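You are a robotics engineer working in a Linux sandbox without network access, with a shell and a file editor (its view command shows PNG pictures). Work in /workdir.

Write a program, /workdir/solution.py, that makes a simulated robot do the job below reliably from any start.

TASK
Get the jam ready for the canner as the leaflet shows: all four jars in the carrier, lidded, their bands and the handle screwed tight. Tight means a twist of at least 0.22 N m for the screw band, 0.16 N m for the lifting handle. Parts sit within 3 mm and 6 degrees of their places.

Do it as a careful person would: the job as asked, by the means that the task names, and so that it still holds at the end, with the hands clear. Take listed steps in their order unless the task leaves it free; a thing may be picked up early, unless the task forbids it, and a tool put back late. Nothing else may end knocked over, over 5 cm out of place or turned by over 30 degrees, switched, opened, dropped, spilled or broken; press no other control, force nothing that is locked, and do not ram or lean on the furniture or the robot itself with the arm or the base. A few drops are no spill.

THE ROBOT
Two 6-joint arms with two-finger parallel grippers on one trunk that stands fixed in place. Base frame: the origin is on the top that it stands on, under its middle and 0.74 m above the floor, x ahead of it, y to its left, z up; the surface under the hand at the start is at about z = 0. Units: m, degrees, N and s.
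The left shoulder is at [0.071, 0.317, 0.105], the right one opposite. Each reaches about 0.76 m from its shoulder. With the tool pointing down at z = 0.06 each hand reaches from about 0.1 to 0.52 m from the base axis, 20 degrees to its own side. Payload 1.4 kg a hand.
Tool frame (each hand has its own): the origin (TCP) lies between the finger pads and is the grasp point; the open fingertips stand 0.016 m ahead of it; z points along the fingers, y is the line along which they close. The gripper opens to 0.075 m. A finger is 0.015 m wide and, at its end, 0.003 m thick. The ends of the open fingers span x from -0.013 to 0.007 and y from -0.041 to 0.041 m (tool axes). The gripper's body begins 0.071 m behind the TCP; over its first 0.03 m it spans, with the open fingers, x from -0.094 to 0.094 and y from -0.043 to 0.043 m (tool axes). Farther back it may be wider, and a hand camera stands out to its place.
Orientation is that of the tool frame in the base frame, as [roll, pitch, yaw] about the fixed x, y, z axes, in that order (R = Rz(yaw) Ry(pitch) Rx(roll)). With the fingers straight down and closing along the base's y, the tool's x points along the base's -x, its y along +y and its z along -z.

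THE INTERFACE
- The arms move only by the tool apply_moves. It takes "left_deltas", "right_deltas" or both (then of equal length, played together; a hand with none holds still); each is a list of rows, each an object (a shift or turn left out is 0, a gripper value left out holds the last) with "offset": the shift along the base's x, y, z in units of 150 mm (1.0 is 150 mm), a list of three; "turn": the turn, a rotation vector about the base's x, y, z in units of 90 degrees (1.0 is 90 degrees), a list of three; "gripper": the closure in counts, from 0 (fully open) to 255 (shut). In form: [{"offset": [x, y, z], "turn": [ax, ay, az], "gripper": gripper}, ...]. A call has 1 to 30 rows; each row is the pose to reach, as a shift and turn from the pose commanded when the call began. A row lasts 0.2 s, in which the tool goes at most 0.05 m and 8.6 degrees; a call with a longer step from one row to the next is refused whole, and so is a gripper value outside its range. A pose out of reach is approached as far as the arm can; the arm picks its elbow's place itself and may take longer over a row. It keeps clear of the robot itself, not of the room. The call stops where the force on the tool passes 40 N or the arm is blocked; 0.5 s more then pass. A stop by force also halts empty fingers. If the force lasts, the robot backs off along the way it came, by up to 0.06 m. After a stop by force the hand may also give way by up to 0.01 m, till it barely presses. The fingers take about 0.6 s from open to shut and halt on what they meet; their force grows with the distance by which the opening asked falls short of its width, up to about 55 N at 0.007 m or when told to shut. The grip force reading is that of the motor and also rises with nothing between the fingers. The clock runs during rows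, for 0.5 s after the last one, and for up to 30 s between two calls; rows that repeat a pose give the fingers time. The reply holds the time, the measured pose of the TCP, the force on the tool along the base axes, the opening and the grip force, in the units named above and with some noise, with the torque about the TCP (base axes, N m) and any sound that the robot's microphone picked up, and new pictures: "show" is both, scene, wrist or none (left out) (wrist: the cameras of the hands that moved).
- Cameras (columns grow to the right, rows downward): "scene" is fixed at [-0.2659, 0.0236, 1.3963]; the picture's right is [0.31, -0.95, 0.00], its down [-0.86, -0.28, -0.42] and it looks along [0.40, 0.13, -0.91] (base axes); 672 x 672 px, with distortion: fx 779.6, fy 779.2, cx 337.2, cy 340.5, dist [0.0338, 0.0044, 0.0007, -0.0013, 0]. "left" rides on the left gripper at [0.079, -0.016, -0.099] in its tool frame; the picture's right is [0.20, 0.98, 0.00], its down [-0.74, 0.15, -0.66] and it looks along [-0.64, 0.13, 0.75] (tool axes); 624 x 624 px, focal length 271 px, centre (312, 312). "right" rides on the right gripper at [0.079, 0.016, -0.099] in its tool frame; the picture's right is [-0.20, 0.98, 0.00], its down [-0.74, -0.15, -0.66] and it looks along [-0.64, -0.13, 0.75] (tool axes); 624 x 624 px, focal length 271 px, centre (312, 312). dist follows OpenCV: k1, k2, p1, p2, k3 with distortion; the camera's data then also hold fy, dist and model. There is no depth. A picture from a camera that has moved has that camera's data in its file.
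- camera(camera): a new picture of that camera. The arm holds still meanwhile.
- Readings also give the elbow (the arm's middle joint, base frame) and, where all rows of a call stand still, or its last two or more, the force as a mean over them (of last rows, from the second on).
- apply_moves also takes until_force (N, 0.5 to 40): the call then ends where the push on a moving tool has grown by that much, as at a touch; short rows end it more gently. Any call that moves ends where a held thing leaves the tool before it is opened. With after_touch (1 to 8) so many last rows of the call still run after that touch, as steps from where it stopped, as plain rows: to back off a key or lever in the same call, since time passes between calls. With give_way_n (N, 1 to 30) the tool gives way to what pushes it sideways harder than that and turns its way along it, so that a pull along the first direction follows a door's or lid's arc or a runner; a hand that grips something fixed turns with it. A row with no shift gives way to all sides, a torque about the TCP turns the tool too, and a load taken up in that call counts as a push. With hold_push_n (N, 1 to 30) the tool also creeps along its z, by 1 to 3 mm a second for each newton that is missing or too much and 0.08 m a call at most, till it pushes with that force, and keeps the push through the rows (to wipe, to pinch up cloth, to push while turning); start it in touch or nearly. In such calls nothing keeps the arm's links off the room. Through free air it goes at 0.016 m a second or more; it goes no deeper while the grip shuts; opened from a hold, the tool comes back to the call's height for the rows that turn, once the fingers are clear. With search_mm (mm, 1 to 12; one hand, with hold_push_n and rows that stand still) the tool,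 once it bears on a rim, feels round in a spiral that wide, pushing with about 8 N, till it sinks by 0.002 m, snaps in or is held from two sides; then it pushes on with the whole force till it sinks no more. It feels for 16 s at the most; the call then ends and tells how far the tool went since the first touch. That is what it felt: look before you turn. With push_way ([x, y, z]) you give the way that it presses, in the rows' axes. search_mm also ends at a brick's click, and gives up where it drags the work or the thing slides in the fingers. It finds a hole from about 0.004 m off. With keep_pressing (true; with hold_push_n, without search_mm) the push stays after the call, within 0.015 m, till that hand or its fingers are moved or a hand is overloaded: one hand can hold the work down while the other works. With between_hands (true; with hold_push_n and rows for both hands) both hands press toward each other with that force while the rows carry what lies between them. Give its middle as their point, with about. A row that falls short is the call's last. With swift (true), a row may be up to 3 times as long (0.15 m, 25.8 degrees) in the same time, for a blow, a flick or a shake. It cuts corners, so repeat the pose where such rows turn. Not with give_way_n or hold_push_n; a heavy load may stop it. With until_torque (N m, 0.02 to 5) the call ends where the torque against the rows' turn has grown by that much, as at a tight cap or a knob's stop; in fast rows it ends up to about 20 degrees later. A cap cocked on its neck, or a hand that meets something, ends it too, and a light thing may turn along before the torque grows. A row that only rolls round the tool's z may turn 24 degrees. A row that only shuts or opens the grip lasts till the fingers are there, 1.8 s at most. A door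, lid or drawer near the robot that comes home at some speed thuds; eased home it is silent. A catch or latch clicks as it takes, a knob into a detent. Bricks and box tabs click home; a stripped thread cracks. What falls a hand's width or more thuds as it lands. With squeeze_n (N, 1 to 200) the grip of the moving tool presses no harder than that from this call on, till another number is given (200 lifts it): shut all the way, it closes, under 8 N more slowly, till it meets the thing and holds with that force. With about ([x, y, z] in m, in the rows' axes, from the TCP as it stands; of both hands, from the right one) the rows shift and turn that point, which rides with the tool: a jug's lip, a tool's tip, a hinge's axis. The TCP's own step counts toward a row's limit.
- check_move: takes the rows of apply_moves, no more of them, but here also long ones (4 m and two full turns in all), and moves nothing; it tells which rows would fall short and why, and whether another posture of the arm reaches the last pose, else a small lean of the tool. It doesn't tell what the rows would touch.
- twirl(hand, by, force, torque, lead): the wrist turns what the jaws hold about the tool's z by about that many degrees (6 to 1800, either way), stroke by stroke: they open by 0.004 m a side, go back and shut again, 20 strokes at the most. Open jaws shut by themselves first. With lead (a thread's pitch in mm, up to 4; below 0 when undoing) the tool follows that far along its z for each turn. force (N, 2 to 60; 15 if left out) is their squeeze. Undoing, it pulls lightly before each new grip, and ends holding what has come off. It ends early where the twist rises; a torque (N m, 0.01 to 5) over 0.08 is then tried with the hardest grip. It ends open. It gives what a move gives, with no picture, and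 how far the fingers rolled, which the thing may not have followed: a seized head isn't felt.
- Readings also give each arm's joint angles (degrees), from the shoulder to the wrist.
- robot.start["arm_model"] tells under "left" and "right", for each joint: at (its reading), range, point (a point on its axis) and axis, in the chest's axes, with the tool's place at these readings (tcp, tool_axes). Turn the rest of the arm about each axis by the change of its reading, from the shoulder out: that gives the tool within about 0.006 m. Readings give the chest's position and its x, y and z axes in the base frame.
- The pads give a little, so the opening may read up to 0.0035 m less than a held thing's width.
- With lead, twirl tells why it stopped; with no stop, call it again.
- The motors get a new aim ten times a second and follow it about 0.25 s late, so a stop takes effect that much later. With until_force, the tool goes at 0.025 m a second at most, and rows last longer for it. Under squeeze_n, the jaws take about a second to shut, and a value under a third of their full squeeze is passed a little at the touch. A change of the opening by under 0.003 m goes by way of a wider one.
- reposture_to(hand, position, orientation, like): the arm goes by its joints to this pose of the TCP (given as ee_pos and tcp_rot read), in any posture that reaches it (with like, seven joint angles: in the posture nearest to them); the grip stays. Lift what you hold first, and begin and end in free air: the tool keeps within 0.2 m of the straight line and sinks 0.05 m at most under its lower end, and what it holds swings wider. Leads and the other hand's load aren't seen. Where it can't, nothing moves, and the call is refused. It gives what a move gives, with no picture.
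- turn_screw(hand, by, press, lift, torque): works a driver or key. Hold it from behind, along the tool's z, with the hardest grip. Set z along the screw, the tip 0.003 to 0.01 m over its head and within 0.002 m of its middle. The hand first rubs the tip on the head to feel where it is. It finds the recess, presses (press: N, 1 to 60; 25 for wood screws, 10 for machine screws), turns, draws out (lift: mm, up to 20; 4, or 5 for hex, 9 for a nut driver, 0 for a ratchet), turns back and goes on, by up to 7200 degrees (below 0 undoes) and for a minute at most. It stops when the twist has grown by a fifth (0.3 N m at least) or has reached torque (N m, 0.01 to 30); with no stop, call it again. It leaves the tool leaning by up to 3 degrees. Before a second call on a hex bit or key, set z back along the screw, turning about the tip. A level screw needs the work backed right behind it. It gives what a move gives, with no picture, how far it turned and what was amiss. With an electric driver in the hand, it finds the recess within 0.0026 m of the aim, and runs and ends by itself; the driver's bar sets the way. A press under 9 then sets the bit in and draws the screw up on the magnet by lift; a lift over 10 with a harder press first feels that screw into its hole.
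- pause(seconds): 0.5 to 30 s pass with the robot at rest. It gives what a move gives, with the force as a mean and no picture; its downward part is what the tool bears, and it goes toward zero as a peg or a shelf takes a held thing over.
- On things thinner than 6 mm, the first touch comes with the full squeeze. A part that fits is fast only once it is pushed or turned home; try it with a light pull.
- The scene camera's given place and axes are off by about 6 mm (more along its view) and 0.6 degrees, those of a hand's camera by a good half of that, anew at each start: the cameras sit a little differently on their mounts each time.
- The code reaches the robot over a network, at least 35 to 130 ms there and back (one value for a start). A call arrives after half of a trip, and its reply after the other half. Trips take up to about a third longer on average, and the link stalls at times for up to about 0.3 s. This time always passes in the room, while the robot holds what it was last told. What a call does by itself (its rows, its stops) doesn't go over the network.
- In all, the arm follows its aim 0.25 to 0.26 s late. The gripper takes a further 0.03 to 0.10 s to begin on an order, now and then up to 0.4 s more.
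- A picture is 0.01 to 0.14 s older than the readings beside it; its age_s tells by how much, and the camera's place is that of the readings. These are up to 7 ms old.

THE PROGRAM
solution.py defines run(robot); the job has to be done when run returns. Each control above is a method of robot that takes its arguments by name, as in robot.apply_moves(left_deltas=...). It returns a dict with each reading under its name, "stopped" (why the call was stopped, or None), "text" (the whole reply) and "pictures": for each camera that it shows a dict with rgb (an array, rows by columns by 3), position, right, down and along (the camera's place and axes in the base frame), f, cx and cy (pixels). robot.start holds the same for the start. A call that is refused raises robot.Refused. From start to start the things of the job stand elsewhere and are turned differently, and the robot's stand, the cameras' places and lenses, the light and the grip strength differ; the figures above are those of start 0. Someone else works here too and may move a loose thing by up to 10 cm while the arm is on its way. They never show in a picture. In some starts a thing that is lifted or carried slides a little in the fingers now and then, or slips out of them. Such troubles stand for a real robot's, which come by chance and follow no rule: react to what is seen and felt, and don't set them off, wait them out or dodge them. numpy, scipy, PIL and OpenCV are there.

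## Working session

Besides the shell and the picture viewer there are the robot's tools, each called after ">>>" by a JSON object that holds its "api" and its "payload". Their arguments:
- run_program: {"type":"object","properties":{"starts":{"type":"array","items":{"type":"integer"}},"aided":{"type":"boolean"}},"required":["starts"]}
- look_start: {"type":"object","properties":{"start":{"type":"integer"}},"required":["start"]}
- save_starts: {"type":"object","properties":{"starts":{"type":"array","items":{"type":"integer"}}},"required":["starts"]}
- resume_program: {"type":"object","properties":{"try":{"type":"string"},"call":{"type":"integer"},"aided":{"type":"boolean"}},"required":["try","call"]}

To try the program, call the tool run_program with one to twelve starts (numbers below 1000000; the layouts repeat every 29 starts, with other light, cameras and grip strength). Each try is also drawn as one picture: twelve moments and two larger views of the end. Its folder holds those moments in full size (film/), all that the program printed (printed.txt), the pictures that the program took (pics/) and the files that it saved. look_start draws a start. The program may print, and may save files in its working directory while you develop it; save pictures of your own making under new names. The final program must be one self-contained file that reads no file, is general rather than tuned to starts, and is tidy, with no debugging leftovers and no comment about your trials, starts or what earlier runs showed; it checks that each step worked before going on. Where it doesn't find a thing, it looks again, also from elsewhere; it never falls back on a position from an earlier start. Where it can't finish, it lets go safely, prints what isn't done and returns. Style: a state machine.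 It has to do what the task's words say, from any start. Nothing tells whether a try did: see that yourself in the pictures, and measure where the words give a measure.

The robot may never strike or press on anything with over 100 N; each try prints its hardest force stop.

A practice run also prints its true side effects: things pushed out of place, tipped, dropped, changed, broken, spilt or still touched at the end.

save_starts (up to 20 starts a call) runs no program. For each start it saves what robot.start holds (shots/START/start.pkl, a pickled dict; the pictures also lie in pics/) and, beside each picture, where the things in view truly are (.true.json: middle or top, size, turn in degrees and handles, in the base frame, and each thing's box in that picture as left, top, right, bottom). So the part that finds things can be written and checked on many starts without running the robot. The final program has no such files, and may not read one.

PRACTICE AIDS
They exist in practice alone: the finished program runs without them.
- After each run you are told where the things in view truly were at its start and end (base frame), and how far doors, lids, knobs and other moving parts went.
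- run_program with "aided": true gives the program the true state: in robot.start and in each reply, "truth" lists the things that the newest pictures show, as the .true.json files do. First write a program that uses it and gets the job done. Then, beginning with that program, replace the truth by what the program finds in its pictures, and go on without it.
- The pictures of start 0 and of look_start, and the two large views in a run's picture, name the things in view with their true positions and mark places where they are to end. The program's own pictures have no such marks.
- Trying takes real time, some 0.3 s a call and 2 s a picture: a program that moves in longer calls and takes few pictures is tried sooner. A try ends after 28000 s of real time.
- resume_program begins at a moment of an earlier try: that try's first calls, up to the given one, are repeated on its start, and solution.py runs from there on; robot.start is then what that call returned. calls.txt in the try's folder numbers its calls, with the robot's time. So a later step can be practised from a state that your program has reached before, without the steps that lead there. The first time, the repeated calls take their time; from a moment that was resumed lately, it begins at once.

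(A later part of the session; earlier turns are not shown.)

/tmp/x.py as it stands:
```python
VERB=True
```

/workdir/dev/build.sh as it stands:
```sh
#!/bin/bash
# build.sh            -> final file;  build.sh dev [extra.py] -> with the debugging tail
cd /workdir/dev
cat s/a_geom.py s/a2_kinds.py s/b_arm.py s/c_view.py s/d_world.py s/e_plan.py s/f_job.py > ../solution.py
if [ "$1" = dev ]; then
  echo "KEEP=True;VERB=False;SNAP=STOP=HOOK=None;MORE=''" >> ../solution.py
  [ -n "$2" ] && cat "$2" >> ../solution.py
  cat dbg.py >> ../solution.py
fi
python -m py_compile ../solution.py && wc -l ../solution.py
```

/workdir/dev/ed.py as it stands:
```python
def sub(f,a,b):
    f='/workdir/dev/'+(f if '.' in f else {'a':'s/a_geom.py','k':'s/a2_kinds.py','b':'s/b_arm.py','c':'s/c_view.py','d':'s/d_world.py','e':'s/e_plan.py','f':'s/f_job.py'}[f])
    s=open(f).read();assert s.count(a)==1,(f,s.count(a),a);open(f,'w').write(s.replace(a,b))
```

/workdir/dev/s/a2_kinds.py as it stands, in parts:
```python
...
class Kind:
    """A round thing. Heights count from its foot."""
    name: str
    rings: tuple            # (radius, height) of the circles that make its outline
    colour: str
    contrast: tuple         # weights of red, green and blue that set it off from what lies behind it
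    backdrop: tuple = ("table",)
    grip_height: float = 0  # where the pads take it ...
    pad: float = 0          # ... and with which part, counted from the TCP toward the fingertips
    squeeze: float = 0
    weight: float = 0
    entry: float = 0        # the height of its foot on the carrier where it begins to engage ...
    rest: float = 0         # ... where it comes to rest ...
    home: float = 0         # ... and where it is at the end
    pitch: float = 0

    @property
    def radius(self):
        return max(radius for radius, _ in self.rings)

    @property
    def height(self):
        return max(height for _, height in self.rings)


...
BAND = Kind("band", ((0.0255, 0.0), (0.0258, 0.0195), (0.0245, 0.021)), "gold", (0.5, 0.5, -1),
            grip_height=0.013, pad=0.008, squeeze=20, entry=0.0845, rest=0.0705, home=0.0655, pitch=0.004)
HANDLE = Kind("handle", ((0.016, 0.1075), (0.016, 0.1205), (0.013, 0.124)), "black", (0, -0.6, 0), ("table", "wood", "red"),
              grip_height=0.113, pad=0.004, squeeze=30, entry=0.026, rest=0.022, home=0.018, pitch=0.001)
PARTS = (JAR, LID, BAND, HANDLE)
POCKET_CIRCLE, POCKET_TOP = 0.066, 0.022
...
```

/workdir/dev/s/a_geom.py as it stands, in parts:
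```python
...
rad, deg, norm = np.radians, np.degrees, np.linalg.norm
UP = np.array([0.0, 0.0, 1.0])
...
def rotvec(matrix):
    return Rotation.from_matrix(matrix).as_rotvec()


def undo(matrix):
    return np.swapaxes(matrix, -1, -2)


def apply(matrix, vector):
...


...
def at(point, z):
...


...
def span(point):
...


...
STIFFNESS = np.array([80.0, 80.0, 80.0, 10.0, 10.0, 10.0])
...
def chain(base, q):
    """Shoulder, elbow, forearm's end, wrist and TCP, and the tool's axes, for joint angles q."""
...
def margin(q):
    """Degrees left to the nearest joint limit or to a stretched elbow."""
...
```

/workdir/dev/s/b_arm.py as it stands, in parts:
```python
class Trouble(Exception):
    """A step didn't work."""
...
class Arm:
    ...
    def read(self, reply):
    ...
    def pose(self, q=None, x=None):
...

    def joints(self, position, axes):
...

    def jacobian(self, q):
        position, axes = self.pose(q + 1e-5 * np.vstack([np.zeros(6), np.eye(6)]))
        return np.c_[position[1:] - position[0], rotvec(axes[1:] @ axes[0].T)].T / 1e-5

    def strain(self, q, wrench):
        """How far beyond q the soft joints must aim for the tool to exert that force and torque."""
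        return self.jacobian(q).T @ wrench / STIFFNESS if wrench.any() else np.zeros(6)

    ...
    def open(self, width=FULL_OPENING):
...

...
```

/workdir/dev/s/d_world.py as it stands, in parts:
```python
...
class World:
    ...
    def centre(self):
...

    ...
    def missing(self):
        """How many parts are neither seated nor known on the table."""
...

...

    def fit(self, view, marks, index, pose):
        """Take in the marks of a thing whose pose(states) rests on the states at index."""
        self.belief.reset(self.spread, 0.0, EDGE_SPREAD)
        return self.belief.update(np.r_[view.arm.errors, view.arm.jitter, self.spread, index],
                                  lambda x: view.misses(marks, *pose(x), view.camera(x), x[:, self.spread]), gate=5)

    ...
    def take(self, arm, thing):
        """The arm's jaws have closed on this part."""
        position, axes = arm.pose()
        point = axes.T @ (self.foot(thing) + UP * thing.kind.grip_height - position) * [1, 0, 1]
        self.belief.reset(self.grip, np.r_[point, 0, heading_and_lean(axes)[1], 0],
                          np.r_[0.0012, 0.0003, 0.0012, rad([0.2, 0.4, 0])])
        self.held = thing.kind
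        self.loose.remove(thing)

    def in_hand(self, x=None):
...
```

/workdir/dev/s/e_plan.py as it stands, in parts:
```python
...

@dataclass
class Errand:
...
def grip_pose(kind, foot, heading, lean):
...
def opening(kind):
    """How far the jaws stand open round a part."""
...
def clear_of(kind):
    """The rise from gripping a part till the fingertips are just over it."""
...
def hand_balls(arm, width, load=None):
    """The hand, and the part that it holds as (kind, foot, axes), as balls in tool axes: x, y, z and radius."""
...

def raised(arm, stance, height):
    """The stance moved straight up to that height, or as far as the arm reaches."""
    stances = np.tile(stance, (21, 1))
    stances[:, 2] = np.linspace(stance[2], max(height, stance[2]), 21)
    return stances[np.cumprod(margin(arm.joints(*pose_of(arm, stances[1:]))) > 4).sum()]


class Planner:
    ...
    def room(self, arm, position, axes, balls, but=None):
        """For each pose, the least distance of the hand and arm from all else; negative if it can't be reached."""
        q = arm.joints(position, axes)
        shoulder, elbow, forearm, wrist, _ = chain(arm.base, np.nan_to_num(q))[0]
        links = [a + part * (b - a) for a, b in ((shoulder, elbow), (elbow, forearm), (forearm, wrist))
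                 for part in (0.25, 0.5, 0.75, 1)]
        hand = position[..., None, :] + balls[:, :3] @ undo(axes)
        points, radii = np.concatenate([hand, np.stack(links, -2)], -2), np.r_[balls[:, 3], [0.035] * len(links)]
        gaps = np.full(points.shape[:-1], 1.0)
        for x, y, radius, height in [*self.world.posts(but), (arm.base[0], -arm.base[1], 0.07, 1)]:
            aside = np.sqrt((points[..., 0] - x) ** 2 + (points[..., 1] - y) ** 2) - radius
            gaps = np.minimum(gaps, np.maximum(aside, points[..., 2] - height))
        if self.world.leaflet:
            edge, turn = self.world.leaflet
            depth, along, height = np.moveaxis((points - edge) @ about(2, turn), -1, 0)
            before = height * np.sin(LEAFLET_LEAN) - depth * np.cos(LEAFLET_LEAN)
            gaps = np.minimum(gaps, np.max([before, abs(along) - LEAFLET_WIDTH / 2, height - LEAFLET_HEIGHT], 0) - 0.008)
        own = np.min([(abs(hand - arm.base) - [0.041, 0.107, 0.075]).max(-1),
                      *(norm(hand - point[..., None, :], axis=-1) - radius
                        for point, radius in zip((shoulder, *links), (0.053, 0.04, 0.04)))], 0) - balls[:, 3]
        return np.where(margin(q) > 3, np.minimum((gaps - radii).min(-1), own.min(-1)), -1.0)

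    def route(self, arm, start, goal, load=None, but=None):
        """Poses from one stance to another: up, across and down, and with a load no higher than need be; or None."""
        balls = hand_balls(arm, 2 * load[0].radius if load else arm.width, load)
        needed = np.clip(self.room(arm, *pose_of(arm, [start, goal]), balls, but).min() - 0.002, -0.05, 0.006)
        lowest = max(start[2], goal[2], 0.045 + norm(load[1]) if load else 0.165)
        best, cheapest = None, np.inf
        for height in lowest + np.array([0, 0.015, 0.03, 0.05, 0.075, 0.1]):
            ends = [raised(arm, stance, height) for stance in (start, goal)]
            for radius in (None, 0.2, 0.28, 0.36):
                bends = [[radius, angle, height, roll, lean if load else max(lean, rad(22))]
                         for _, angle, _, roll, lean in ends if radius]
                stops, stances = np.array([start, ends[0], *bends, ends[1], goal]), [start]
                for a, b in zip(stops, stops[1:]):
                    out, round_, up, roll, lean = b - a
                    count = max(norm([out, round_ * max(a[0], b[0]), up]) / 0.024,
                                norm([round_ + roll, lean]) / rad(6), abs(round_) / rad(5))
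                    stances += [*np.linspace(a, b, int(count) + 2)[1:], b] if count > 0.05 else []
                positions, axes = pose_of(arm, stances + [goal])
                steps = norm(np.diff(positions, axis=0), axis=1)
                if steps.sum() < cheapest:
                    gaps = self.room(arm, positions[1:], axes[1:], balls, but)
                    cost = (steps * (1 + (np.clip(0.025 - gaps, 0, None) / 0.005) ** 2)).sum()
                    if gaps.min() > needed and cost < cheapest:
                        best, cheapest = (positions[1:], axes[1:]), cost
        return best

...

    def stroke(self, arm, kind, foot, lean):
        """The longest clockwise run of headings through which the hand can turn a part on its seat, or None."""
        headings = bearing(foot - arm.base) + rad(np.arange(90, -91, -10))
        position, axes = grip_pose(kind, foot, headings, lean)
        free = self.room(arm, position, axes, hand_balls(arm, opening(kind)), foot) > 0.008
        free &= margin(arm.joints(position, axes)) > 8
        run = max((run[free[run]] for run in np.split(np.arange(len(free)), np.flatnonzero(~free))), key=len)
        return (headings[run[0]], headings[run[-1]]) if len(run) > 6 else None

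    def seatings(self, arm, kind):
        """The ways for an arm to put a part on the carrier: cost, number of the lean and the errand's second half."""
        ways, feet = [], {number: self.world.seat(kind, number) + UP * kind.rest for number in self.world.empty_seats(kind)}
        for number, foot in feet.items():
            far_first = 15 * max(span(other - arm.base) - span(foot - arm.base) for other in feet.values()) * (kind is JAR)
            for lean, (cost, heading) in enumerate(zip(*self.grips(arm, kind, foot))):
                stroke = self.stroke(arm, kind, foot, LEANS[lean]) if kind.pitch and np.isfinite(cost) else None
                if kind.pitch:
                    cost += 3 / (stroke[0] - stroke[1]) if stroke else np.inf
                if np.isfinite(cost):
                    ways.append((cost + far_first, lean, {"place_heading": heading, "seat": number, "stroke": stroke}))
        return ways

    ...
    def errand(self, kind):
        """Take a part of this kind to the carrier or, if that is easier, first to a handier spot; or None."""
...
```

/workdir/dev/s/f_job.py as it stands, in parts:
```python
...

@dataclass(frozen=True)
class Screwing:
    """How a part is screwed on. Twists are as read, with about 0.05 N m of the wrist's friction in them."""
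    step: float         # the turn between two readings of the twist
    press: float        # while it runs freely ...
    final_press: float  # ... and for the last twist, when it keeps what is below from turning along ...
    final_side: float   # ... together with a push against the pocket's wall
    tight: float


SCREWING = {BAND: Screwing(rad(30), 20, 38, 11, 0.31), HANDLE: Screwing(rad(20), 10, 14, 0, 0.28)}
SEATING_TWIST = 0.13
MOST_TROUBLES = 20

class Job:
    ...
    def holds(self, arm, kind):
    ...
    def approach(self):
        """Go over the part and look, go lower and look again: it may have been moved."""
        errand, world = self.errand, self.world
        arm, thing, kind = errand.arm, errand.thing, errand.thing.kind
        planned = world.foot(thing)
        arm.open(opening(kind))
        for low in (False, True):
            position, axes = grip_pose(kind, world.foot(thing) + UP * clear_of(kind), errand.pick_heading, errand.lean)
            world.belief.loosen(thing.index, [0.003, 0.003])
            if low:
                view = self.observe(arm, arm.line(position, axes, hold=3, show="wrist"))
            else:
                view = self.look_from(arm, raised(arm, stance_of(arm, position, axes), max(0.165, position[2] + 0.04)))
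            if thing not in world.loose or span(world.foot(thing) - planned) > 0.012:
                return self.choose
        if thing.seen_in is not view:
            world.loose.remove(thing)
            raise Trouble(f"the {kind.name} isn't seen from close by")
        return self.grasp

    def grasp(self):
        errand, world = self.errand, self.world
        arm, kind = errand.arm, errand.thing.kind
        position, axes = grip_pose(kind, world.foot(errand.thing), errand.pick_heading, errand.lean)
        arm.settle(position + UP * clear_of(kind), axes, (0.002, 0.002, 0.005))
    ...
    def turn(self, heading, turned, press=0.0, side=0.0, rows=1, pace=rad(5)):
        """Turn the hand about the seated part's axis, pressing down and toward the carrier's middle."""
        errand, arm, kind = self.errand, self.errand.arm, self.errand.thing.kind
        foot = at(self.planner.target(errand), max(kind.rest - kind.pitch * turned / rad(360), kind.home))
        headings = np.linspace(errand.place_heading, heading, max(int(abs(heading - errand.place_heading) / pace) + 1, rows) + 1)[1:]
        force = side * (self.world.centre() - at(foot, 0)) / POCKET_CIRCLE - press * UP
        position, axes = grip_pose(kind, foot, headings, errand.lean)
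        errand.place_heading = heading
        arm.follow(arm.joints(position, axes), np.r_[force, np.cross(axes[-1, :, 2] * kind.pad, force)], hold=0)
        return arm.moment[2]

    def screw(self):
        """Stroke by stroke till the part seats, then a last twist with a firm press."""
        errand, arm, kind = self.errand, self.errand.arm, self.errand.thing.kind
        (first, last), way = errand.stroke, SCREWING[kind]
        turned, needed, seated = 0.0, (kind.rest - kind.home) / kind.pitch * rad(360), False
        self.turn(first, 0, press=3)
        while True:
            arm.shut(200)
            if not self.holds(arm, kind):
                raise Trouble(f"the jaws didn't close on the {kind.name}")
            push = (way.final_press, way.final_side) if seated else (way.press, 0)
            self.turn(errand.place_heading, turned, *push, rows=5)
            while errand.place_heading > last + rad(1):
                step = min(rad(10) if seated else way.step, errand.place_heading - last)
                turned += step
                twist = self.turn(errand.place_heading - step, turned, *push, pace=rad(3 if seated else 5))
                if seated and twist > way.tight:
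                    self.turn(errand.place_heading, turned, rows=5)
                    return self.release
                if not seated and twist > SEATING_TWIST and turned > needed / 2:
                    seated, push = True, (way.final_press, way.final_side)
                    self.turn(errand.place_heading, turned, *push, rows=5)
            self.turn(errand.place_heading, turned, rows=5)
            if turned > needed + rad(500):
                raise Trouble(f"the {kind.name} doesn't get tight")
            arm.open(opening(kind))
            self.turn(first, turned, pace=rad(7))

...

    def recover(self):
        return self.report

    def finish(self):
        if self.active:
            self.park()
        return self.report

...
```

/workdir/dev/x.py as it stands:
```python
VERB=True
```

>>> {"api": "run_program", "payload": {"starts": [0,19], "aided": true}}

```text
start 0: the program ran to its end; ended at 187 s after 60 calls; force stops 0; side effects: none; picture: runs/022_start0/film.png
truly, at the start (base frame, m): jar carrier middle [0.398, 0.18, 0.013], turned 118.0 degrees; jam jar middle [0.167, 0.367, 0.035], turned -18.0 degrees; jar lid middle [0.543, -0.195, 0.008], turned 119.0 degrees; jam jar middle [0.156, 0.493, 0.035], turned -76.0 degrees; jar lid middle [0.178, -0.282, 0.008], turned -1.0 degrees; jam jar middle [0.329, 0.447, 0.035], turned -39.0 degrees; jar lid middle [0.155, 0.22, 0.008], turned 96.0 degrees; jam jar middle [0.451, 0.488, 0.035], turned 93.0 degrees; jar lid middle [0.194, 0.146, 0.008], turned -97.0 degrees; screw band middle [0.527, -0.013, 0.011], turned -105.0 degrees; screw band middle [0.239, -0.125, 0.011], turned 137.0 degrees; screw band middle [0.175, -0.025, 0.011], turned 152.0 degrees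; screw band middle [0.307, -0.286, 0.011], turned 69.0 degrees; lifting handle middle [0.244, 0.437, 0.062], turned 107.0 degrees; handle holder middle [0.323, 0.59, 0.014], turned -90.0 degrees
truly, at the end (base frame, m): jar carrier middle [0.398, 0.18, 0.013], turned 118.0 degrees; jam jar middle [0.167, 0.367, 0.035], turned -18.0 degrees; jar lid middle [0.543, -0.195, 0.008], turned 119.0 degrees; jam jar middle [0.19, 0.545, 0.035], turned -76.0 degrees; jar lid middle [0.178, -0.282, 0.008], turned -1.0 degrees; jam jar middle [0.329, 0.447, 0.035], turned -39.0 degrees; jar lid middle [0.155, 0.22, 0.008], turned 96.0 degrees; jam jar middle [0.46, 0.161, 0.04], turned 49.0 degrees; jar lid middle [0.194, 0.146, 0.008], turned -97.0 degrees; screw band middle [0.527, -0.013, 0.011], turned -105.0 degrees; screw band middle [0.239, -0.125, 0.011], turned 137.0 degrees; screw band middle [0.175, -0.025, 0.011], turned 152.0 degrees; screw band middle [0.307, -0.286, 0.011], turned 69.0 degrees; lifting handle middle [0.244, 0.437, 0.062], turned 107.0 degrees; handle holder middle [0.323, 0.59, 0.014], turned -90.0 degrees
approach: the jar isn't seen from close by
Not in place: 3 jar(s), 4 lid(s), 4 band(s), 1 handle(s)

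start 19: the program ran to its end; ended at 585 s after 228 calls; force stops 0; side effects: jam band1 is still touched; picture: runs/022_start19/film.png
truly, at the start (base frame, m): jar carrier middle [0.281, -0.192, 0.013], turned 107.0 degrees; jam jar middle [0.267, 0.02, 0.035], turned -83.0 degrees; jar lid middle [0.444, -0.387, 0.008], turned -84.0 degrees; jam jar middle [0.407, 0.063, 0.035], turned 31.0 degrees; jar lid middle [0.144, -0.369, 0.008], turned -134.0 degrees; jam jar middle [0.134, 0.073, 0.035], turned -165.0 degrees; jar lid middle [0.308, -0.399, 0.008], turned -66.0 degrees; jam jar middle [0.226, 0.122, 0.035], turned 78.0 degrees; jar lid middle [0.163, -0.513, 0.008], turned 38.0 degrees; screw band middle [0.16, -0.666, 0.011], turned 6.0 degrees; screw band middle [0.306, -0.523, 0.011], turned 60.0 degrees; screw band middle [0.393, -0.533, 0.011], turned -108.0 degrees; screw band middle [0.338, -0.646, 0.011], turned 42.0 degrees; lifting handle middle [0.071, -0.111, 0.062], turned -78.0 degrees; handle holder middle [0.323, 0.19, 0.014], turned -90.0 degrees; leaflet middle [0.645, -0.286, 0.133], turned -75.0 degrees
truly, at the end (base frame, m): jar carrier middle [0.281, -0.192, 0.013], turned 107.0 degrees; jam jar middle [0.312, -0.134, 0.04], turned -105.0 degrees; jar lid middle [0.339, -0.223, 0.077], turned -56.0 degrees; jam jar middle [0.223, -0.16, 0.04], turned 15.0 degrees; jar lid middle [0.312, -0.134, 0.077], turned -67.0 degrees; jam jar middle [0.249, -0.249, 0.04], turned 177.0 degrees; jar lid middle [0.249, -0.249, 0.077], turned 57.0 degrees; jam jar middle [0.339, -0.223, 0.04], turned 24.0 degrees; jar lid middle [0.222, -0.16, 0.077], turned 152.0 degrees; screw band middle [0.16, -0.666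, 0.011], turned 6.0 degrees; screw band middle [0.249, -0.249, 0.08], turned 131.0 degrees; screw band middle [0.393, -0.533, 0.011], turned -108.0 degrees; screw band middle [0.338, -0.646, 0.011], turned 42.0 degrees; lifting handle middle [0.071, -0.111, 0.062], turned -78.0 degrees; leaflet middle [0.645, -0.286, 0.133], turned -75.0 degrees; handle holder middle [0.323, 0.19, 0.014], turned -90.0 degrees
screw: the right arm was stopped: out of reach
Not in place: 4 band(s), 1 handle(s)
```

```bash
cd /workdir; tail -12 runs/022_start0/out.txt; grep -v settle runs/022_start19/out.txt | cut -c1-200; cd dev; python vs.py 022_start0 57,58,59,60 2 624
```

```text
     settle [-0.6  0.1  0.1] -> [-0.6  0.1  0.1] [ 0.1 -0.1  0.1] 0
[44 150s] grasp w 0.0534 grip [-0.2  0.   4.1] tilt [-0.1  0.2] sd [0.6 0.3 1. ] held True abs [ 1.4 -0.1  0.4] truetilt 1
[46 156s] carry w 0.0534 grip [-0.4  0.   4.4] tilt [-0.1  0.3] sd [0.6 0.3 1. ] held True REL [ 0.1  1.2 -0.8] dots True car True truetilt 1
     settle [-0.9 -0.7 -6.3] -> [-0.7  0.3 -1. ] [ 0.5  0.  -1.4] 4
[53 167s] place off [-1.1  0.1 -1.7] F [-0.6 -0.1  6.6] -> release
[56 173s] release 
[56 173s] check measured (array([ 0.4,  0.2, -0.7]), 6.6) true (array([-1.1,  0.3, -0. ]), 0)
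[56 173s] choose === jar left lean 15 from [157.3 495.7] r219 roll 0 to 0 [418. 243.] r363 roll 10 stroke None cost -1.6
!! approach: the jar isn't seen from close by
[60 187s] recover 
!! Not in place: 3 jar(s), 4 lid(s), 4 band(s), 1 handle(s)
END calls 60 time 186.9 cpu 12.503494789
[6 17s] start 
[9 29s] seek_carrier 
[26 91s] calibrate 
   l [-0.9 -0.1  1.   0.1  1.8  2.7] [-1.1 -0.6 -1.1  0.3 -2.3 -2.1] sd [0.4 0.4 0.7 0.6 0.2 0.5] [2.8 2.5 2.1 1.6 1.6 1.7]
   r [ 0.4 -0.1 -0.2  0.5 -0.5  0.3] [ 1.6  0.4 -1.   1.9 -0.2 -0.5] sd [0.4 0.3 0.6 0.5 0.2 0.5] [2.8 2.5 1.8 0.9 1.2 1.6]
   missing 13 n 0 C [ 283.1 -191.5    0. ] leaflet None
[40 148s] survey 
   l [-0.6  0.5  0.6  0.3  1.5  2.3] [ 0.2  0.3  1.   1.7 -4.  -2.4] sd [0.3 0.2 0.5 0.4 0.1 0.4] [2.8 2.4 1.9 1.1 1.2 1.5]
   r [ 0.5  0.4 -0.5  0.7 -0.4  0.2] [ 1.8 -0.2 -0.7  3.   0.2  0.5] sd [0.3 0.2 0.5 0.4 0.1 0.4] [2.6 2.3 1.7 0.6 0.9 1.5]
   missing 0 n 13 C [ 280.8 -192.6    0. ] leaflet (array([ 552., -308.,    0.]), np.float64(14.999999999999998))
[40 148s] choose === jar right lean 15 from [266.1  20.5] r381 roll 0 to 0 [ 311.9 -134.4] r301 roll 0 stroke None cost -2.3
[44 163s] approach seen-true [-1.6 -0.1  0. ]
[53 178s] grasp w 0.0536 grip [0.1 0.5 5.8] tilt [-0.2 -0.2] sd [0.6 0.3 1. ] held True abs [-3.2  0.7  0.3] truetilt 1
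[54 182s] carry w 0.0536 grip [0.3 0.4 5.4] tilt [-0.4 -1. ] sd [0.6 0.3 0.9] held True REL [-0.5  1.6 -1.4] dots True car True truetilt 0
[57 187s] place off [-1.3 -0.1 -0.6] F [-0.2  0.4  7.3] -> release
[60 192s] release 
[60 192s] check measured (array([ 1.9,  0.5, -1.9]), 4.0) true (array([ 0. , -0.3, -0. ]), 0)
[60 192s] choose === jar right lean 15 from [225.  121.8] r453 roll 0 to 3 [ 338.9 -224.5] r289 roll 0 stroke None cost -1.9
[64 204s] approach seen-true [-2.2 -0.   0. ]
[69 212s] grasp w 0.0532 grip [1.2 0.  1.6] tilt [-0.1  0. ] sd [0.5 0.2 0.8] held True abs [-2.9 -1.7  1.7] truetilt 1
[71 220s] carry w 0.0532 grip [ 1.3 -0.1  1.7] tilt [-0.1  0. ] sd [0.5 0.2 0.8] held True REL [ 0.6  0.3 -2. ] dots True car True truetilt 1
[74 225s] place off [-1.  -0.3 -1.2] F [0.6 1.3 6.8] -> release
[77 231s] release 
[77 231s] check measured (array([ 1.2,  0.1, -1.5]), 6.4) true (array([-1.3, -0. , -0. ]), 0)
[77 231s] choose === jar right lean 22 from [405.   62.5] r500 roll 0 to 1 [ 222.3 -162. ] r213 roll -10 stroke None cost -1.8
[81 242s] approach seen-true [-2.7 -0.3  0. ]
[93 261s] grasp w 0.0536 grip [ 1.3 -0.   1.1] tilt [-0.1  0.5] sd [0.5 0.2 0.7] held True abs [-3.5 -0.6 -0.2] truetilt 1
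[95 268s] carry w 0.0536 grip [ 1.1 -0.1  0.9] tilt [-0.1  0.7] sd [0.4 0.2 0.7] held True REL [-1.4 -0.8  1.8] dots True car True truetilt 0
[100 276s] place off [-1.9 -0.1  1. ] F [-0.8  0.3  9.8] -> release
[103 282s] release 
[103 282s] check measured (array([ 11.2,  10.4, -11.9]), 2.0) true (array([-0.7,  1. , -0. ]), 0)
[103 282s] choose === jar right lean 15 from [132.8  72.2] r379 roll 10 to 2 [ 249.5 -251.4] r196 roll -30 stroke None cost -1.2
[106 292s] approach seen-true [-2.3 -0.5  0. ]
[110 300s] grasp w 0.0536 grip [-0.2  0.1  2. ] tilt [-0.2 -0.1] sd [0.5 0.2 0.7] held True abs [-3.3 -2.4  1.6] truetilt 1
[112 308s] carry w 0.0536 grip [ 0.  -0.   1.6] tilt [-0.2 -0.3] sd [0.5 0.2 0.7] held True REL [ 0.8 -0.1 -0. ] dots True car True truetilt 1
[115 313s] place off [-1.4 -0.5  0.1] F [0.5 1.5 9.4] -> release
[118 319s] release 
[118 319s] check measured (array([ 3.7, -2.5, -3.8]), 3.3) true (array([-1. ,  0.3, -0. ]), 0)
[118 319s] choose === lid right lean 15 from [ 444.5 -388. ] r394 roll 0 to 3 [ 338.8 -224. ] r289 roll 0 stroke None cost -2.5
[121 331s] approach seen-true [-1.1 -0.1 -0.5]
[125 338s] grasp w 0.043 grip [-0.1  0.  13. ] tilt [0.  0.4] sd [0.6 0.2 0.9] held True abs [-0.6 -1.2  0.5] truetilt 1
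[126 343s] carry w 0.043 grip [-0.1  0.  13. ] tilt [0.  0.4] sd [0.6 0.2 0.8] held True REL [-0.9 -0.3  1.2] dots True car True truetilt 0
[129 347s] place off [-2.5 -0.7  0.2] F [ 1.2 -0.1  5.1] -> release
[132 351s] release 
[132 351s] check measured (array([-0.5,  0. , -0.3]), 0.3) true (array([-0.3, -0. ,  0. ]), 0)
[132 351s] choose === lid right lean 15 from [ 308.4 -401.2] r268 roll 0 to 2 [ 249.5 -251.2] r196 roll 0 stroke None cost -2.4
[135 362s] approach seen-true [-0.5 -1.2 -0.5]
[138 367s] grasp w 0.0434 grip [-2.2  0.  10.9] tilt [ 0.1 -0.3] sd [0.6 0.2 0.9] held True abs [-0.8 -2.2  0.1] truetilt 0
[139 372s] carry w 0.0434 grip [-2.3  0.  11. ] tilt [ 0.1 -0.5] sd [0.6 0.2 0.8] held True REL [-0.1 -0.7  0.8] dots True car True truetilt 1
[143 378s] place off [-0.8 -0.2  0.7] F [ 1.6 -0.1  4.8] -> release
[146 382s] release 
[146 382s] check measured (array([-0.2, -0.1,  0.1]), 0.4) true (array([-0. ,  0.3,  0. ]), 0)
[146 382s] choose === lid right lean 15 from [ 164.7 -519.8] r243 roll -10 to 1 [ 222.3 -161.9] r213 roll 0 stroke None cost -1.8
[150 394s] approach seen-true [ 1.2 -5.4 -0.5]
[155 403s] grasp w 0.0437 grip [-0.1 -0.1 10. ] tilt [ 0.1 -1.2] sd [0.6 0.2 0.8] held True abs [ 1.3 -4.6  1.4] truetilt 0
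[157 411s] carry w 0.0437 grip [0.3 0.  9.5] tilt [ 0.2 -1.4] sd [0.6 0.2 0.8] held True REL [-0.1 -0.8  0.7] dots True car True truetilt 1
[160 415s] place off [-1.   0.1  0.4] F [0.3 0.7 6.7] -> release
[163 420s] release 
[163 420s] check measured (array([-1.1, -0.4,  0.8]), 0.4) true (array([-0.7,  1. ,  0. ]), 0)
[163 420s] choose === lid right lean -24 from [ 143.9 -372. ] r111 roll -10 to None [ 344. -356.] r289 roll -50 stroke None cost 5.7
[167 432s] approach seen-true [-0.4 -3.4 -0.5]
[171 440s] grasp w 0.0434 grip [ 1.6 -0.3 11.1] tilt [-0.   0.5] sd [0.6 0.2 0.7] held True abs [-0.  -2.6  0.8] truetilt 1
[172 444s] carry w 0.0434 grip [ 1.7 -0.2 11. ] tilt [-0.   0.5] sd [0.5 0.1 0.7] held True abs [ 0.6 -1.  -1.7] truetilt 0
[175 449s] place off [ 0.1 -0.6 -1.5] F [-1.1  0.   4.5] -> release
[178 453s] release 
[178 453s] choose 
[183 476s] survey 
   l [-0.6  0.5  0.5  0.4  1.5  2.4] [ 0.4 -0.6  0.5  2.1 -4.6 -2.2] sd [0.3 0.2 0.5 0.4 0.1 0.4] [2.8 2.4 1.9 1.  1.2 1.5]
   r [ 0.4  0.7 -0.7  0.7 -0.2 -0.8] [ 0.3 -0.2 -1.5  3.8 -1.6  0.6] sd [0.3 0.1 0.1 0.1 0.1 0.2] [2.5 2.2 0.6 0.3 0.4 0.4]
   missing 0 n 6 C [ 280.3 -192.8    0. ] leaflet (array([ 552., -308.,    0.]), np.float64(14.999999999999998))
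[183 476s] choose === lid right lean 15 from [ 346.6 -357.2] r292 roll 0 to 0 [ 311.3 -134.6] r301 roll 0 stroke None cost -1.6
[186 484s] approach seen-true None
[186 484s] choose 
[191 504s] survey 
   l [-0.6  0.5  0.5  0.4  1.5  2.4] [ 0.3 -0.5  0.5  2.1 -4.6 -2.2] sd [0.3 0.2 0.5 0.4 0.1 0.4] [2.8 2.4 1.9 1.  1.2 1.5]
   r [ 0.4  0.7 -0.8  0.7 -0.2 -0.7] [ 0.6 -0.5 -1.4  3.8 -1.6  0.7] sd [0.3 0.1 0.1 0.1 0.1 0.2] [2.5 2.2 0.6 0.3 0.4 0.4]
   missing 0 n 6 C [ 280.3 -192.7    0. ] leaflet (array([ 552., -308.,    0.]), np.float64(14.999999999999998))
[191 504s] choose === lid right lean 15 from [ 246.1 -353.7] r194 roll -30 to 0 [ 311.4 -134.5] r301 roll 0 stroke None cost -1.7
[194 513s] approach seen-true [ 0.5 -1.4 -0.5]
[198 520s] grasp w 0.043 grip [-0.9  0.  10.8] tilt [ 0.1 -0.4] sd [0.6 0.2 0.8] held True abs [ 1.3 -1.7 -0.3] truetilt 0
[200 527s] carry w 0.043 grip [-0.6 -0.  10.4] tilt [ 0.1 -0.4] sd [0.6 0.2 0.8] held True REL [-0.5 -0.9  0.7] dots True car True truetilt 1
[206 536s] place off [-1.6 -0.5  0.5] F [-0.2  0.2  4.4] -> release
[209 540s] release 
[209 540s] check measured (array([-1.4, -0.7,  0.2]), 0.7) true (array([ 0. , -0.3,  0. ]), 0)
[209 540s] choose === band right lean 15 from [ 308.  -525.8] r335 roll 0 to 2 [ 249.2 -251. ] r195 roll 0 stroke [ 90. -90.] cost -1.5
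[213 553s] approach seen-true [ 2.  -3.4 -0.5]
[216 559s] grasp w 0.0504 grip [0.7 0.  7.2] tilt [ 0.1 -0.1] sd [0.5 0.2 0.7] held True abs [ 2.2 -2.4  0.8] truetilt 1
[218 566s] carry w 0.0504 grip [0.7 0.  7. ] tilt [0.1 0.1] sd [0.4 0.1 0.6] held True REL [ 1.2 -0.9  0.8] dots True car True truetilt 1
[221 571s] place off [-1.1  0.1  0.3] F [0.5 0.1 8.7] -> screw
     turn 0 N3/0 M -0.09 F [-1.5  0.8  2.8] at [ 0.4  0.3 -0.9] lean 0.1 0.3 hd -1.4
     turn 0 N20/0 M -0.04 F [ 1.3  0.9 12.4] at [-0.1 -0.  -1.2] lean 0.1 0.3 hd -0.2
     turn 30 N20/0 M 0.08 F [ 2.  -0.5 19.2] at [-0.9  0.1 -2. ] lean 0.1 -0.0 hd 1.2
     turn 60 N20/0 M 0.06 F [ 1.2 -0.1 18.6] at [-1.4  0.3 -2.5] lean 0.0 -0.1 hd 1.0
    text 227 ["right hand out of reach, approached as far as the arm can: row 5 (row 5: the arm would meet the robot's body; short by 0.002 m and 6.0 degrees)"]
!! screw: the right arm was stopped: out of reach
[228 585s] recover 
!! Not in place: 4 band(s), 1 handle(s)
END calls 228 time 584.6 cpu 43.191485337
```

View /tmp/m0.png

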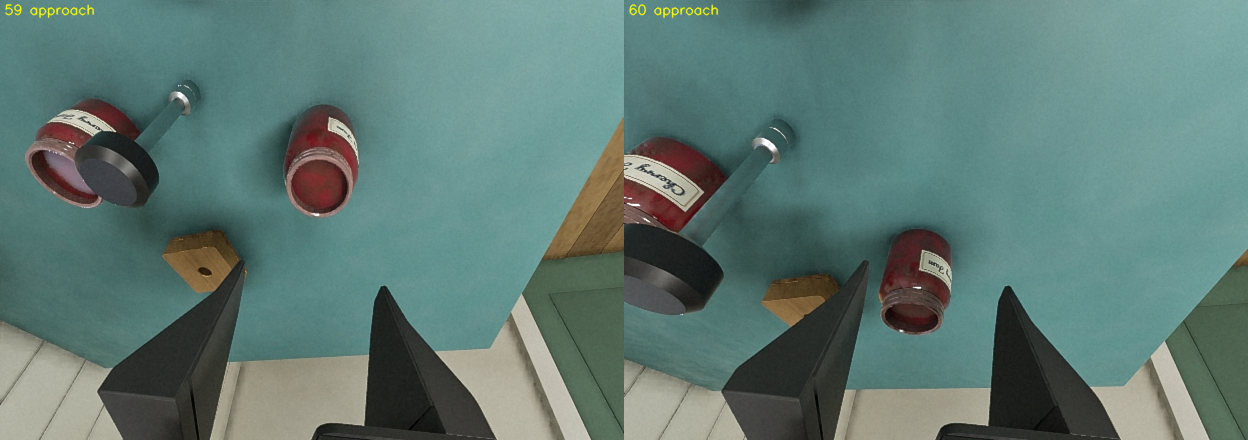

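```bash
cd /workdir/dev; python - <<'E'
from ed import sub
sub('b','''        position, axes = self.pose(q + 1e-5 * np.vstack([np.zeros(6), np.eye(6)]))
        return np.c_[position[1:] - position[0], rotvec(axes[1:] @ axes[0].T)].T / 1e-5
''','''        position, axes = self.pose(q[..., None, :] + 1e-5 * np.vstack([np.zeros(6), np.eye(6)]))
        turns = (axes @ undo(axes[..., :1, :, :]))[..., [2, 0, 1], [1, 2, 0]]
        return undo(np.concatenate([position - position[..., :1, :], turns], -1)[..., 1:, :]) / 1e-5
''')
sub('b','''self.jacobian(q).T @ wrench / STIFFNESS if wrench.any() else np.zeros(6)''','''apply(undo(self.jacobian(q)), wrench) / STIFFNESS if wrench.any() else np.zeros(6)''')
s=open('s/e_plan.py').read()
i=s.index('        own = np.min([(abs(hand');j=s.index('    def route(')
s=s[:i]+'''        return np.where(margin(q) > 3, np.minimum((gaps - radii).min(-1), own_room(arm, q, balls)), -1.0)

'''+s[j:]
open('s/e_plan.py','w').write(s)
sub('e','''def raised(arm, stance, height):''','''def own_room(arm, q, balls):
    """The hand's distance from where the robot would stop it before its own arm and that arm's foot."""
    (shoulder, elbow, _, _, position), axes = chain(arm.base, np.nan_to_num(q))
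    hand = position[..., None, :] + balls[:, :3] @ undo(axes)
    gaps = [norm(hand - (shoulder + part * (elbow - shoulder))[..., None, :], axis=-1) - radius
            for part, radius in ((0, 0.053), (0.25, 0.04), (0.5, 0.04), (0.75, 0.04))]
    return (np.min([*gaps, (abs(hand - arm.base) - [0.041, 0.107, 0.075]).max(-1)], 0) - balls[:, 3]).min(-1)


def raised(arm, stance, height):''')
sub('e','''        free = self.room(arm, position, axes, hand_balls(arm, opening(kind)), foot) > 0.008
        free &= margin(arm.joints(position, axes)) > 8
''','''        q, balls = arm.joints(position, axes), hand_balls(arm, opening(kind))
        aim = q + arm.strain(q, self.wrench(kind, foot, axes, kind.thread.final_press, kind.thread.final_side))
        free = (self.room(arm, position, axes, balls, foot) > 0.008) & (margin(q) > 6)
        free &= (own_room(arm, aim, balls) > 0.008) & (margin(aim) > 1)
''')
sub('e','''    def stroke(self, arm, kind, foot, lean):''','''    def wrench(self, kind, foot, axes, press, side):
        """The force and torque at the TCP that press a seated part down and toward the carrier's middle."""
        force = side * (self.world.centre() - at(foot, 0)) / POCKET_CIRCLE - press * UP
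        return np.concatenate(np.broadcast_arrays(force, np.cross(axes[..., 2] * kind.pad, force)), -1)

    def stroke(self, arm, kind, foot, lean):''')
s=open('s/e_plan.py').read().replace('kind.pitch','kind.thread');open('s/e_plan.py','w').write(s)
sub('k','''@dataclass(frozen=True)
class Kind:''','''@dataclass(frozen=True)
class Thread:
    """How a part is screwed on. Twists are as read, with about 0.05 N m of the wrist's friction in them."""
    pitch: float
    step: float         # the turn between two readings of the twist
    press: float        # while it runs freely ...
    final_press: float  # ... and for the last twist, when that keeps what is below from turning along ...
    final_side: float   # ... together with a push against the pocket's wall
    tight: float


@dataclass(frozen=True)
class Kind:''')
sub('k','''    pitch: float = 0

''','''    thread: Thread = None

''')
sub('k','home=0.0655, pitch=0.004)','home=0.0655,\n            thread=Thread(0.004, rad(30), press=20, final_press=38, final_side=11, tight=0.31))')
sub('k','home=0.018, pitch=0.001)','home=0.018,\n              thread=Thread(0.001, rad(20), press=10, final_press=14, final_side=0, tight=0.28))')
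s=open('s/f_job.py').read()
i=s.index('@dataclass');j=s.index('SEATING_TWIST =')
s=s[:i]+s[j:]
s=s.replace('SCREWING[kind]','kind.thread').replace('kind.pitch','kind.thread.pitch')
open('s/f_job.py','w').write(s)
sub('f','''        force = side * (self.world.centre() - at(foot, 0)) / POCKET_CIRCLE - press * UP
''','')
sub('f','np.r_[force, np.cross(axes[-1, :, 2] * kind.pad, force)]','self.planner.wrench(kind, foot, axes[-1], press, side)')
sub('f','''            if thing not in world.loose or span(world.foot(thing) - planned) > 0.012:
                return self.choose
        if thing.seen_in is not view:
            world.loose.remove(thing)
            raise Trouble(f"the {kind.name} isn't seen from close by")
        return self.grasp
''','''            if thing.seen_in is not view:
                world.forget(thing)
                if world.missing() > self.given_up:
                    raise Trouble(f"the {kind.name} isn't where it was")
                return self.choose
            if span(world.foot(thing) - planned) > 0.012 or not self.planner.can_grip(errand):
                return self.choose
        return self.grasp
''')
sub('d','''    def fit(self, view, marks, index, pose):''','''    def forget(self, thing):
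        self.loose = [other for other in self.loose if other is not thing]

    def fit(self, view, marks, index, pose):''')
sub('d','''        self.loose.remove(thing)
''','''        self.forget(thing)
''')
sub('e','''    def wrench(self, kind''','''    def can_grip(self, errand):
        """Whether the hand still has room to go down on the errand's part."""
        arm, kind, foot = errand.arm, errand.thing.kind, self.world.foot(errand.thing)
        poses = grip_pose(kind, foot + UP * np.array([[0], [clear_of(kind)]]), errand.pick_heading, errand.lean)
        return self.room(arm, *poses, hand_balls(arm, opening(kind)), foot).min() > 0.002

    def wrench(self, kind''')
sub('f','''    def recover(self):
        return self.report
''','''    def recover(self):
        arm, world = self.active, self.world
        if world.held and self.holds(arm, world.held):
            return self.report
        world.held = None
        return self.choose
''')
E
(python pl1.py 0,4,9,13,16,17 > /tmp/p1.txt & python pl1.py 19,1,5,23,27,28 > /tmp/p2.txt; wait); cat /tmp/p1.txt /tmp/p2.txt; ./build.sh dev x.py
```

```text
0 13  jL15 jL15 jL15 jL0 lL15 lR29 lL0 >R0 lL15 bL15/180 bL15/180 bL29/180 >R15 bL22/120 hL15/160 38s
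4 13  jL15 jL15 jL15 jL8 lL15 lR15 lR22 lL35 bL15/180 bL15/180 >R-12 bL15/180 >L-24 bL8/180 hL22/180 42s
9 13  jR15 jR15 jR15 jL29 lR15 lR15 lR15 lR-12 bR15/180 bR8/180 bR8/180 >R22 bR0/180 hR15/180 30s
13 13  jL15 jL15 jL15 jL22 lL15 lL15 >R15 lL15 lL-12 bL15/180 bL15/180 >R15 bL15/180 bL29/170 hL15/180 34s
16 13  jR15 jL22 jL29 jL35 lR15 lR15 lR15 lR8 bR15/180 bR15/180 bR15/180 bR15/180 hL22/100 37s
17 13  jL15 jL15 jL15 jL22 lR15 lR15 lR15 >R0 lL15 bR15/180 bR15/120 bR15/100 >R15 bL15/180 hL15/180 40s
19 13  jR15 jR15 jR15 jR22 lR15 lR15 lR15 >R-24 lR15 bR15/180 bR8/180 bR15/180 bR8/180 hR22/180 38s
1 13  jL15 jL15 jL15 jL8 lR15 lR15 lR15 lR15 bR15/180 bL15/180 bR15/100 >R15 bL15/170 hL22/180 33s
5 13  jL22 jL15 jL15 jL15 lR15 lL15 lL15 lR22 bR15/180 bR22/110 bR22/120 >R15 bL15/140 hL22/120 28s
23 13  jL15 jL8 jL15 jL35 lR15 lR15 lR15 lR22 bR22/180 bR15/180 bR15/180 >R15 bL15/180 hL22/140 34s
27 13  jL15 jL15 jL15 jL15 lR15 lR15 lR22 lR29 bL15/180 bR15/160 bR22/100 >R15 bL15/180 hL15/180 35s
28 13  jL15 jL15 jL15 jL29 lL15 lL15 lL15 lL15 bL8/180 bL8/180 bL0/180 bL15/70 hL15/180 37s
1327 ../solution.py
```

>>> {"api": "run_program", "payload": {"starts": [0,19], "aided": true}}

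```text
start 0: the program ran to its end; ended at 899 s after 380 calls; force stops 1, the hardest at 40 N; side effects: jam band0 is still touched; picture: runs/023_start0/film.png
truly, at the start (base frame, m): jar carrier middle [0.398, 0.18, 0.013], turned 118.0 degrees; jam jar middle [0.167, 0.367, 0.035], turned -18.0 degrees; jar lid middle [0.543, -0.195, 0.008], turned 119.0 degrees; jam jar middle [0.156, 0.493, 0.035], turned -76.0 degrees; jar lid middle [0.178, -0.282, 0.008], turned -1.0 degrees; jam jar middle [0.329, 0.447, 0.035], turned -39.0 degrees; jar lid middle [0.155, 0.22, 0.008], turned 96.0 degrees; jam jar middle [0.451, 0.488, 0.035], turned 93.0 degrees; jar lid middle [0.194, 0.146, 0.008], turned -97.0 degrees; screw band middle [0.527, -0.013, 0.011], turned -105.0 degrees; screw band middle [0.239, -0.125, 0.011], turned 137.0 degrees; screw band middle [0.175, -0.025, 0.011], turned 152.0 degrees; screw band middle [0.307, -0.286, 0.011], turned 69.0 degrees; lifting handle middle [0.244, 0.437, 0.062], turned 107.0 degrees; handle holder middle [0.323, 0.59, 0.014], turned -90.0 degrees
truly, at the end (base frame, m): jar carrier middle [0.398, 0.18, 0.013], turned 118.0 degrees; jam jar middle [0.335, 0.199, 0.04], turned -65.0 degrees; jar lid middle [0.379, 0.117, 0.077], turned -179.0 degrees; jam jar middle [0.418, 0.242, 0.04], turned -114.0 degrees; jar lid middle [0.46, 0.161, 0.077], turned 120.0 degrees; jam jar middle [0.379, 0.117, 0.04], turned -93.0 degrees; jar lid middle [0.334, 0.199, 0.077], turned 129.0 degrees; jam jar middle [0.461, 0.161, 0.04], turned 47.0 degrees; jar lid middle [0.418, 0.241, 0.077], turned -7.0 degrees; screw band middle [0.418, 0.242, 0.076], turned -150.0 degrees; screw band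 middle [0.335, 0.199, 0.075], turned 142.0 degrees; screw band middle [0.379, 0.117, 0.075], turned 122.0 degrees; screw band middle [0.307, -0.286, 0.011], turned 69.0 degrees; lifting handle middle [0.244, 0.437, 0.062], turned 107.0 degrees; leaflet middle [0.673, 0.294, 0.133], turned -89.0 degrees; handle holder middle [0.323, 0.59, 0.014], turned -90.0 degrees
screw: the left arm was stopped: stopped in row 4 (left hand): the force on the tool passed its limit at 40 N (the readings are from after the stop); the commanded pose is now the measured one
Not in place: 2 band(s), 1 handle(s)

start 19: the program ran to its end; ended at 1229 s after 563 calls; force stops 0; side effects: none; picture: runs/023_start19/film.png
truly, at the start (base frame, m): jar carrier middle [0.281, -0.192, 0.013], turned 107.0 degrees; jam jar middle [0.267, 0.02, 0.035], turned -83.0 degrees; jar lid middle [0.444, -0.387, 0.008], turned -84.0 degrees; jam jar middle [0.407, 0.063, 0.035], turned 31.0 degrees; jar lid middle [0.144, -0.369, 0.008], turned -134.0 degrees; jam jar middle [0.134, 0.073, 0.035], turned -165.0 degrees; jar lid middle [0.308, -0.399, 0.008], turned -66.0 degrees; jam jar middle [0.226, 0.122, 0.035], turned 78.0 degrees; jar lid middle [0.163, -0.513, 0.008], turned 38.0 degrees; screw band middle [0.16, -0.666, 0.011], turned 6.0 degrees; screw band middle [0.306, -0.523, 0.011], turned 60.0 degrees; screw band middle [0.393, -0.533, 0.011], turned -108.0 degrees; screw band middle [0.338, -0.646, 0.011], turned 42.0 degrees; lifting handle middle [0.071, -0.111, 0.062], turned -78.0 degrees; handle holder middle [0.323, 0.19, 0.014], turned -90.0 degrees; leaflet middle [0.645, -0.286, 0.133], turned -75.0 degrees
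truly, at the end (base frame, m): jar carrier middle [0.281, -0.192, 0.013], turned 106.0 degrees; jam jar middle [0.311, -0.134, 0.04], turned -48.0 degrees; jar lid middle [0.337, -0.223, 0.077], turned -31.0 degrees; jam jar middle [0.222, -0.161, 0.04], turned 39.0 degrees; jar lid middle [0.311, -0.134, 0.077], turned -30.0 degrees; jam jar middle [0.248, -0.25, 0.04], turned 134.0 degrees; jar lid middle [0.248, -0.25, 0.077], turned 13.0 degrees; jam jar middle [0.338, -0.223, 0.04], turned 51.0 degrees; jar lid middle [0.222, -0.161, 0.077], turned 177.0 degrees; screw band middle [0.222, -0.161, 0.075], turned 49.0 degrees; screw band middle [0.338, -0.223, 0.075], turned 47.0 degrees; screw band middle [0.248, -0.25, 0.075], turned -111.0 degrees; screw band middle [0.311, -0.134, 0.075], turned 87.0 degrees; lifting handle middle [0.281, -0.192, 0.08], turned -85.0 degrees; handle holder middle [0.323, 0.19, 0.014], turned -90.0 degrees
The jam is ready for the canner.
```

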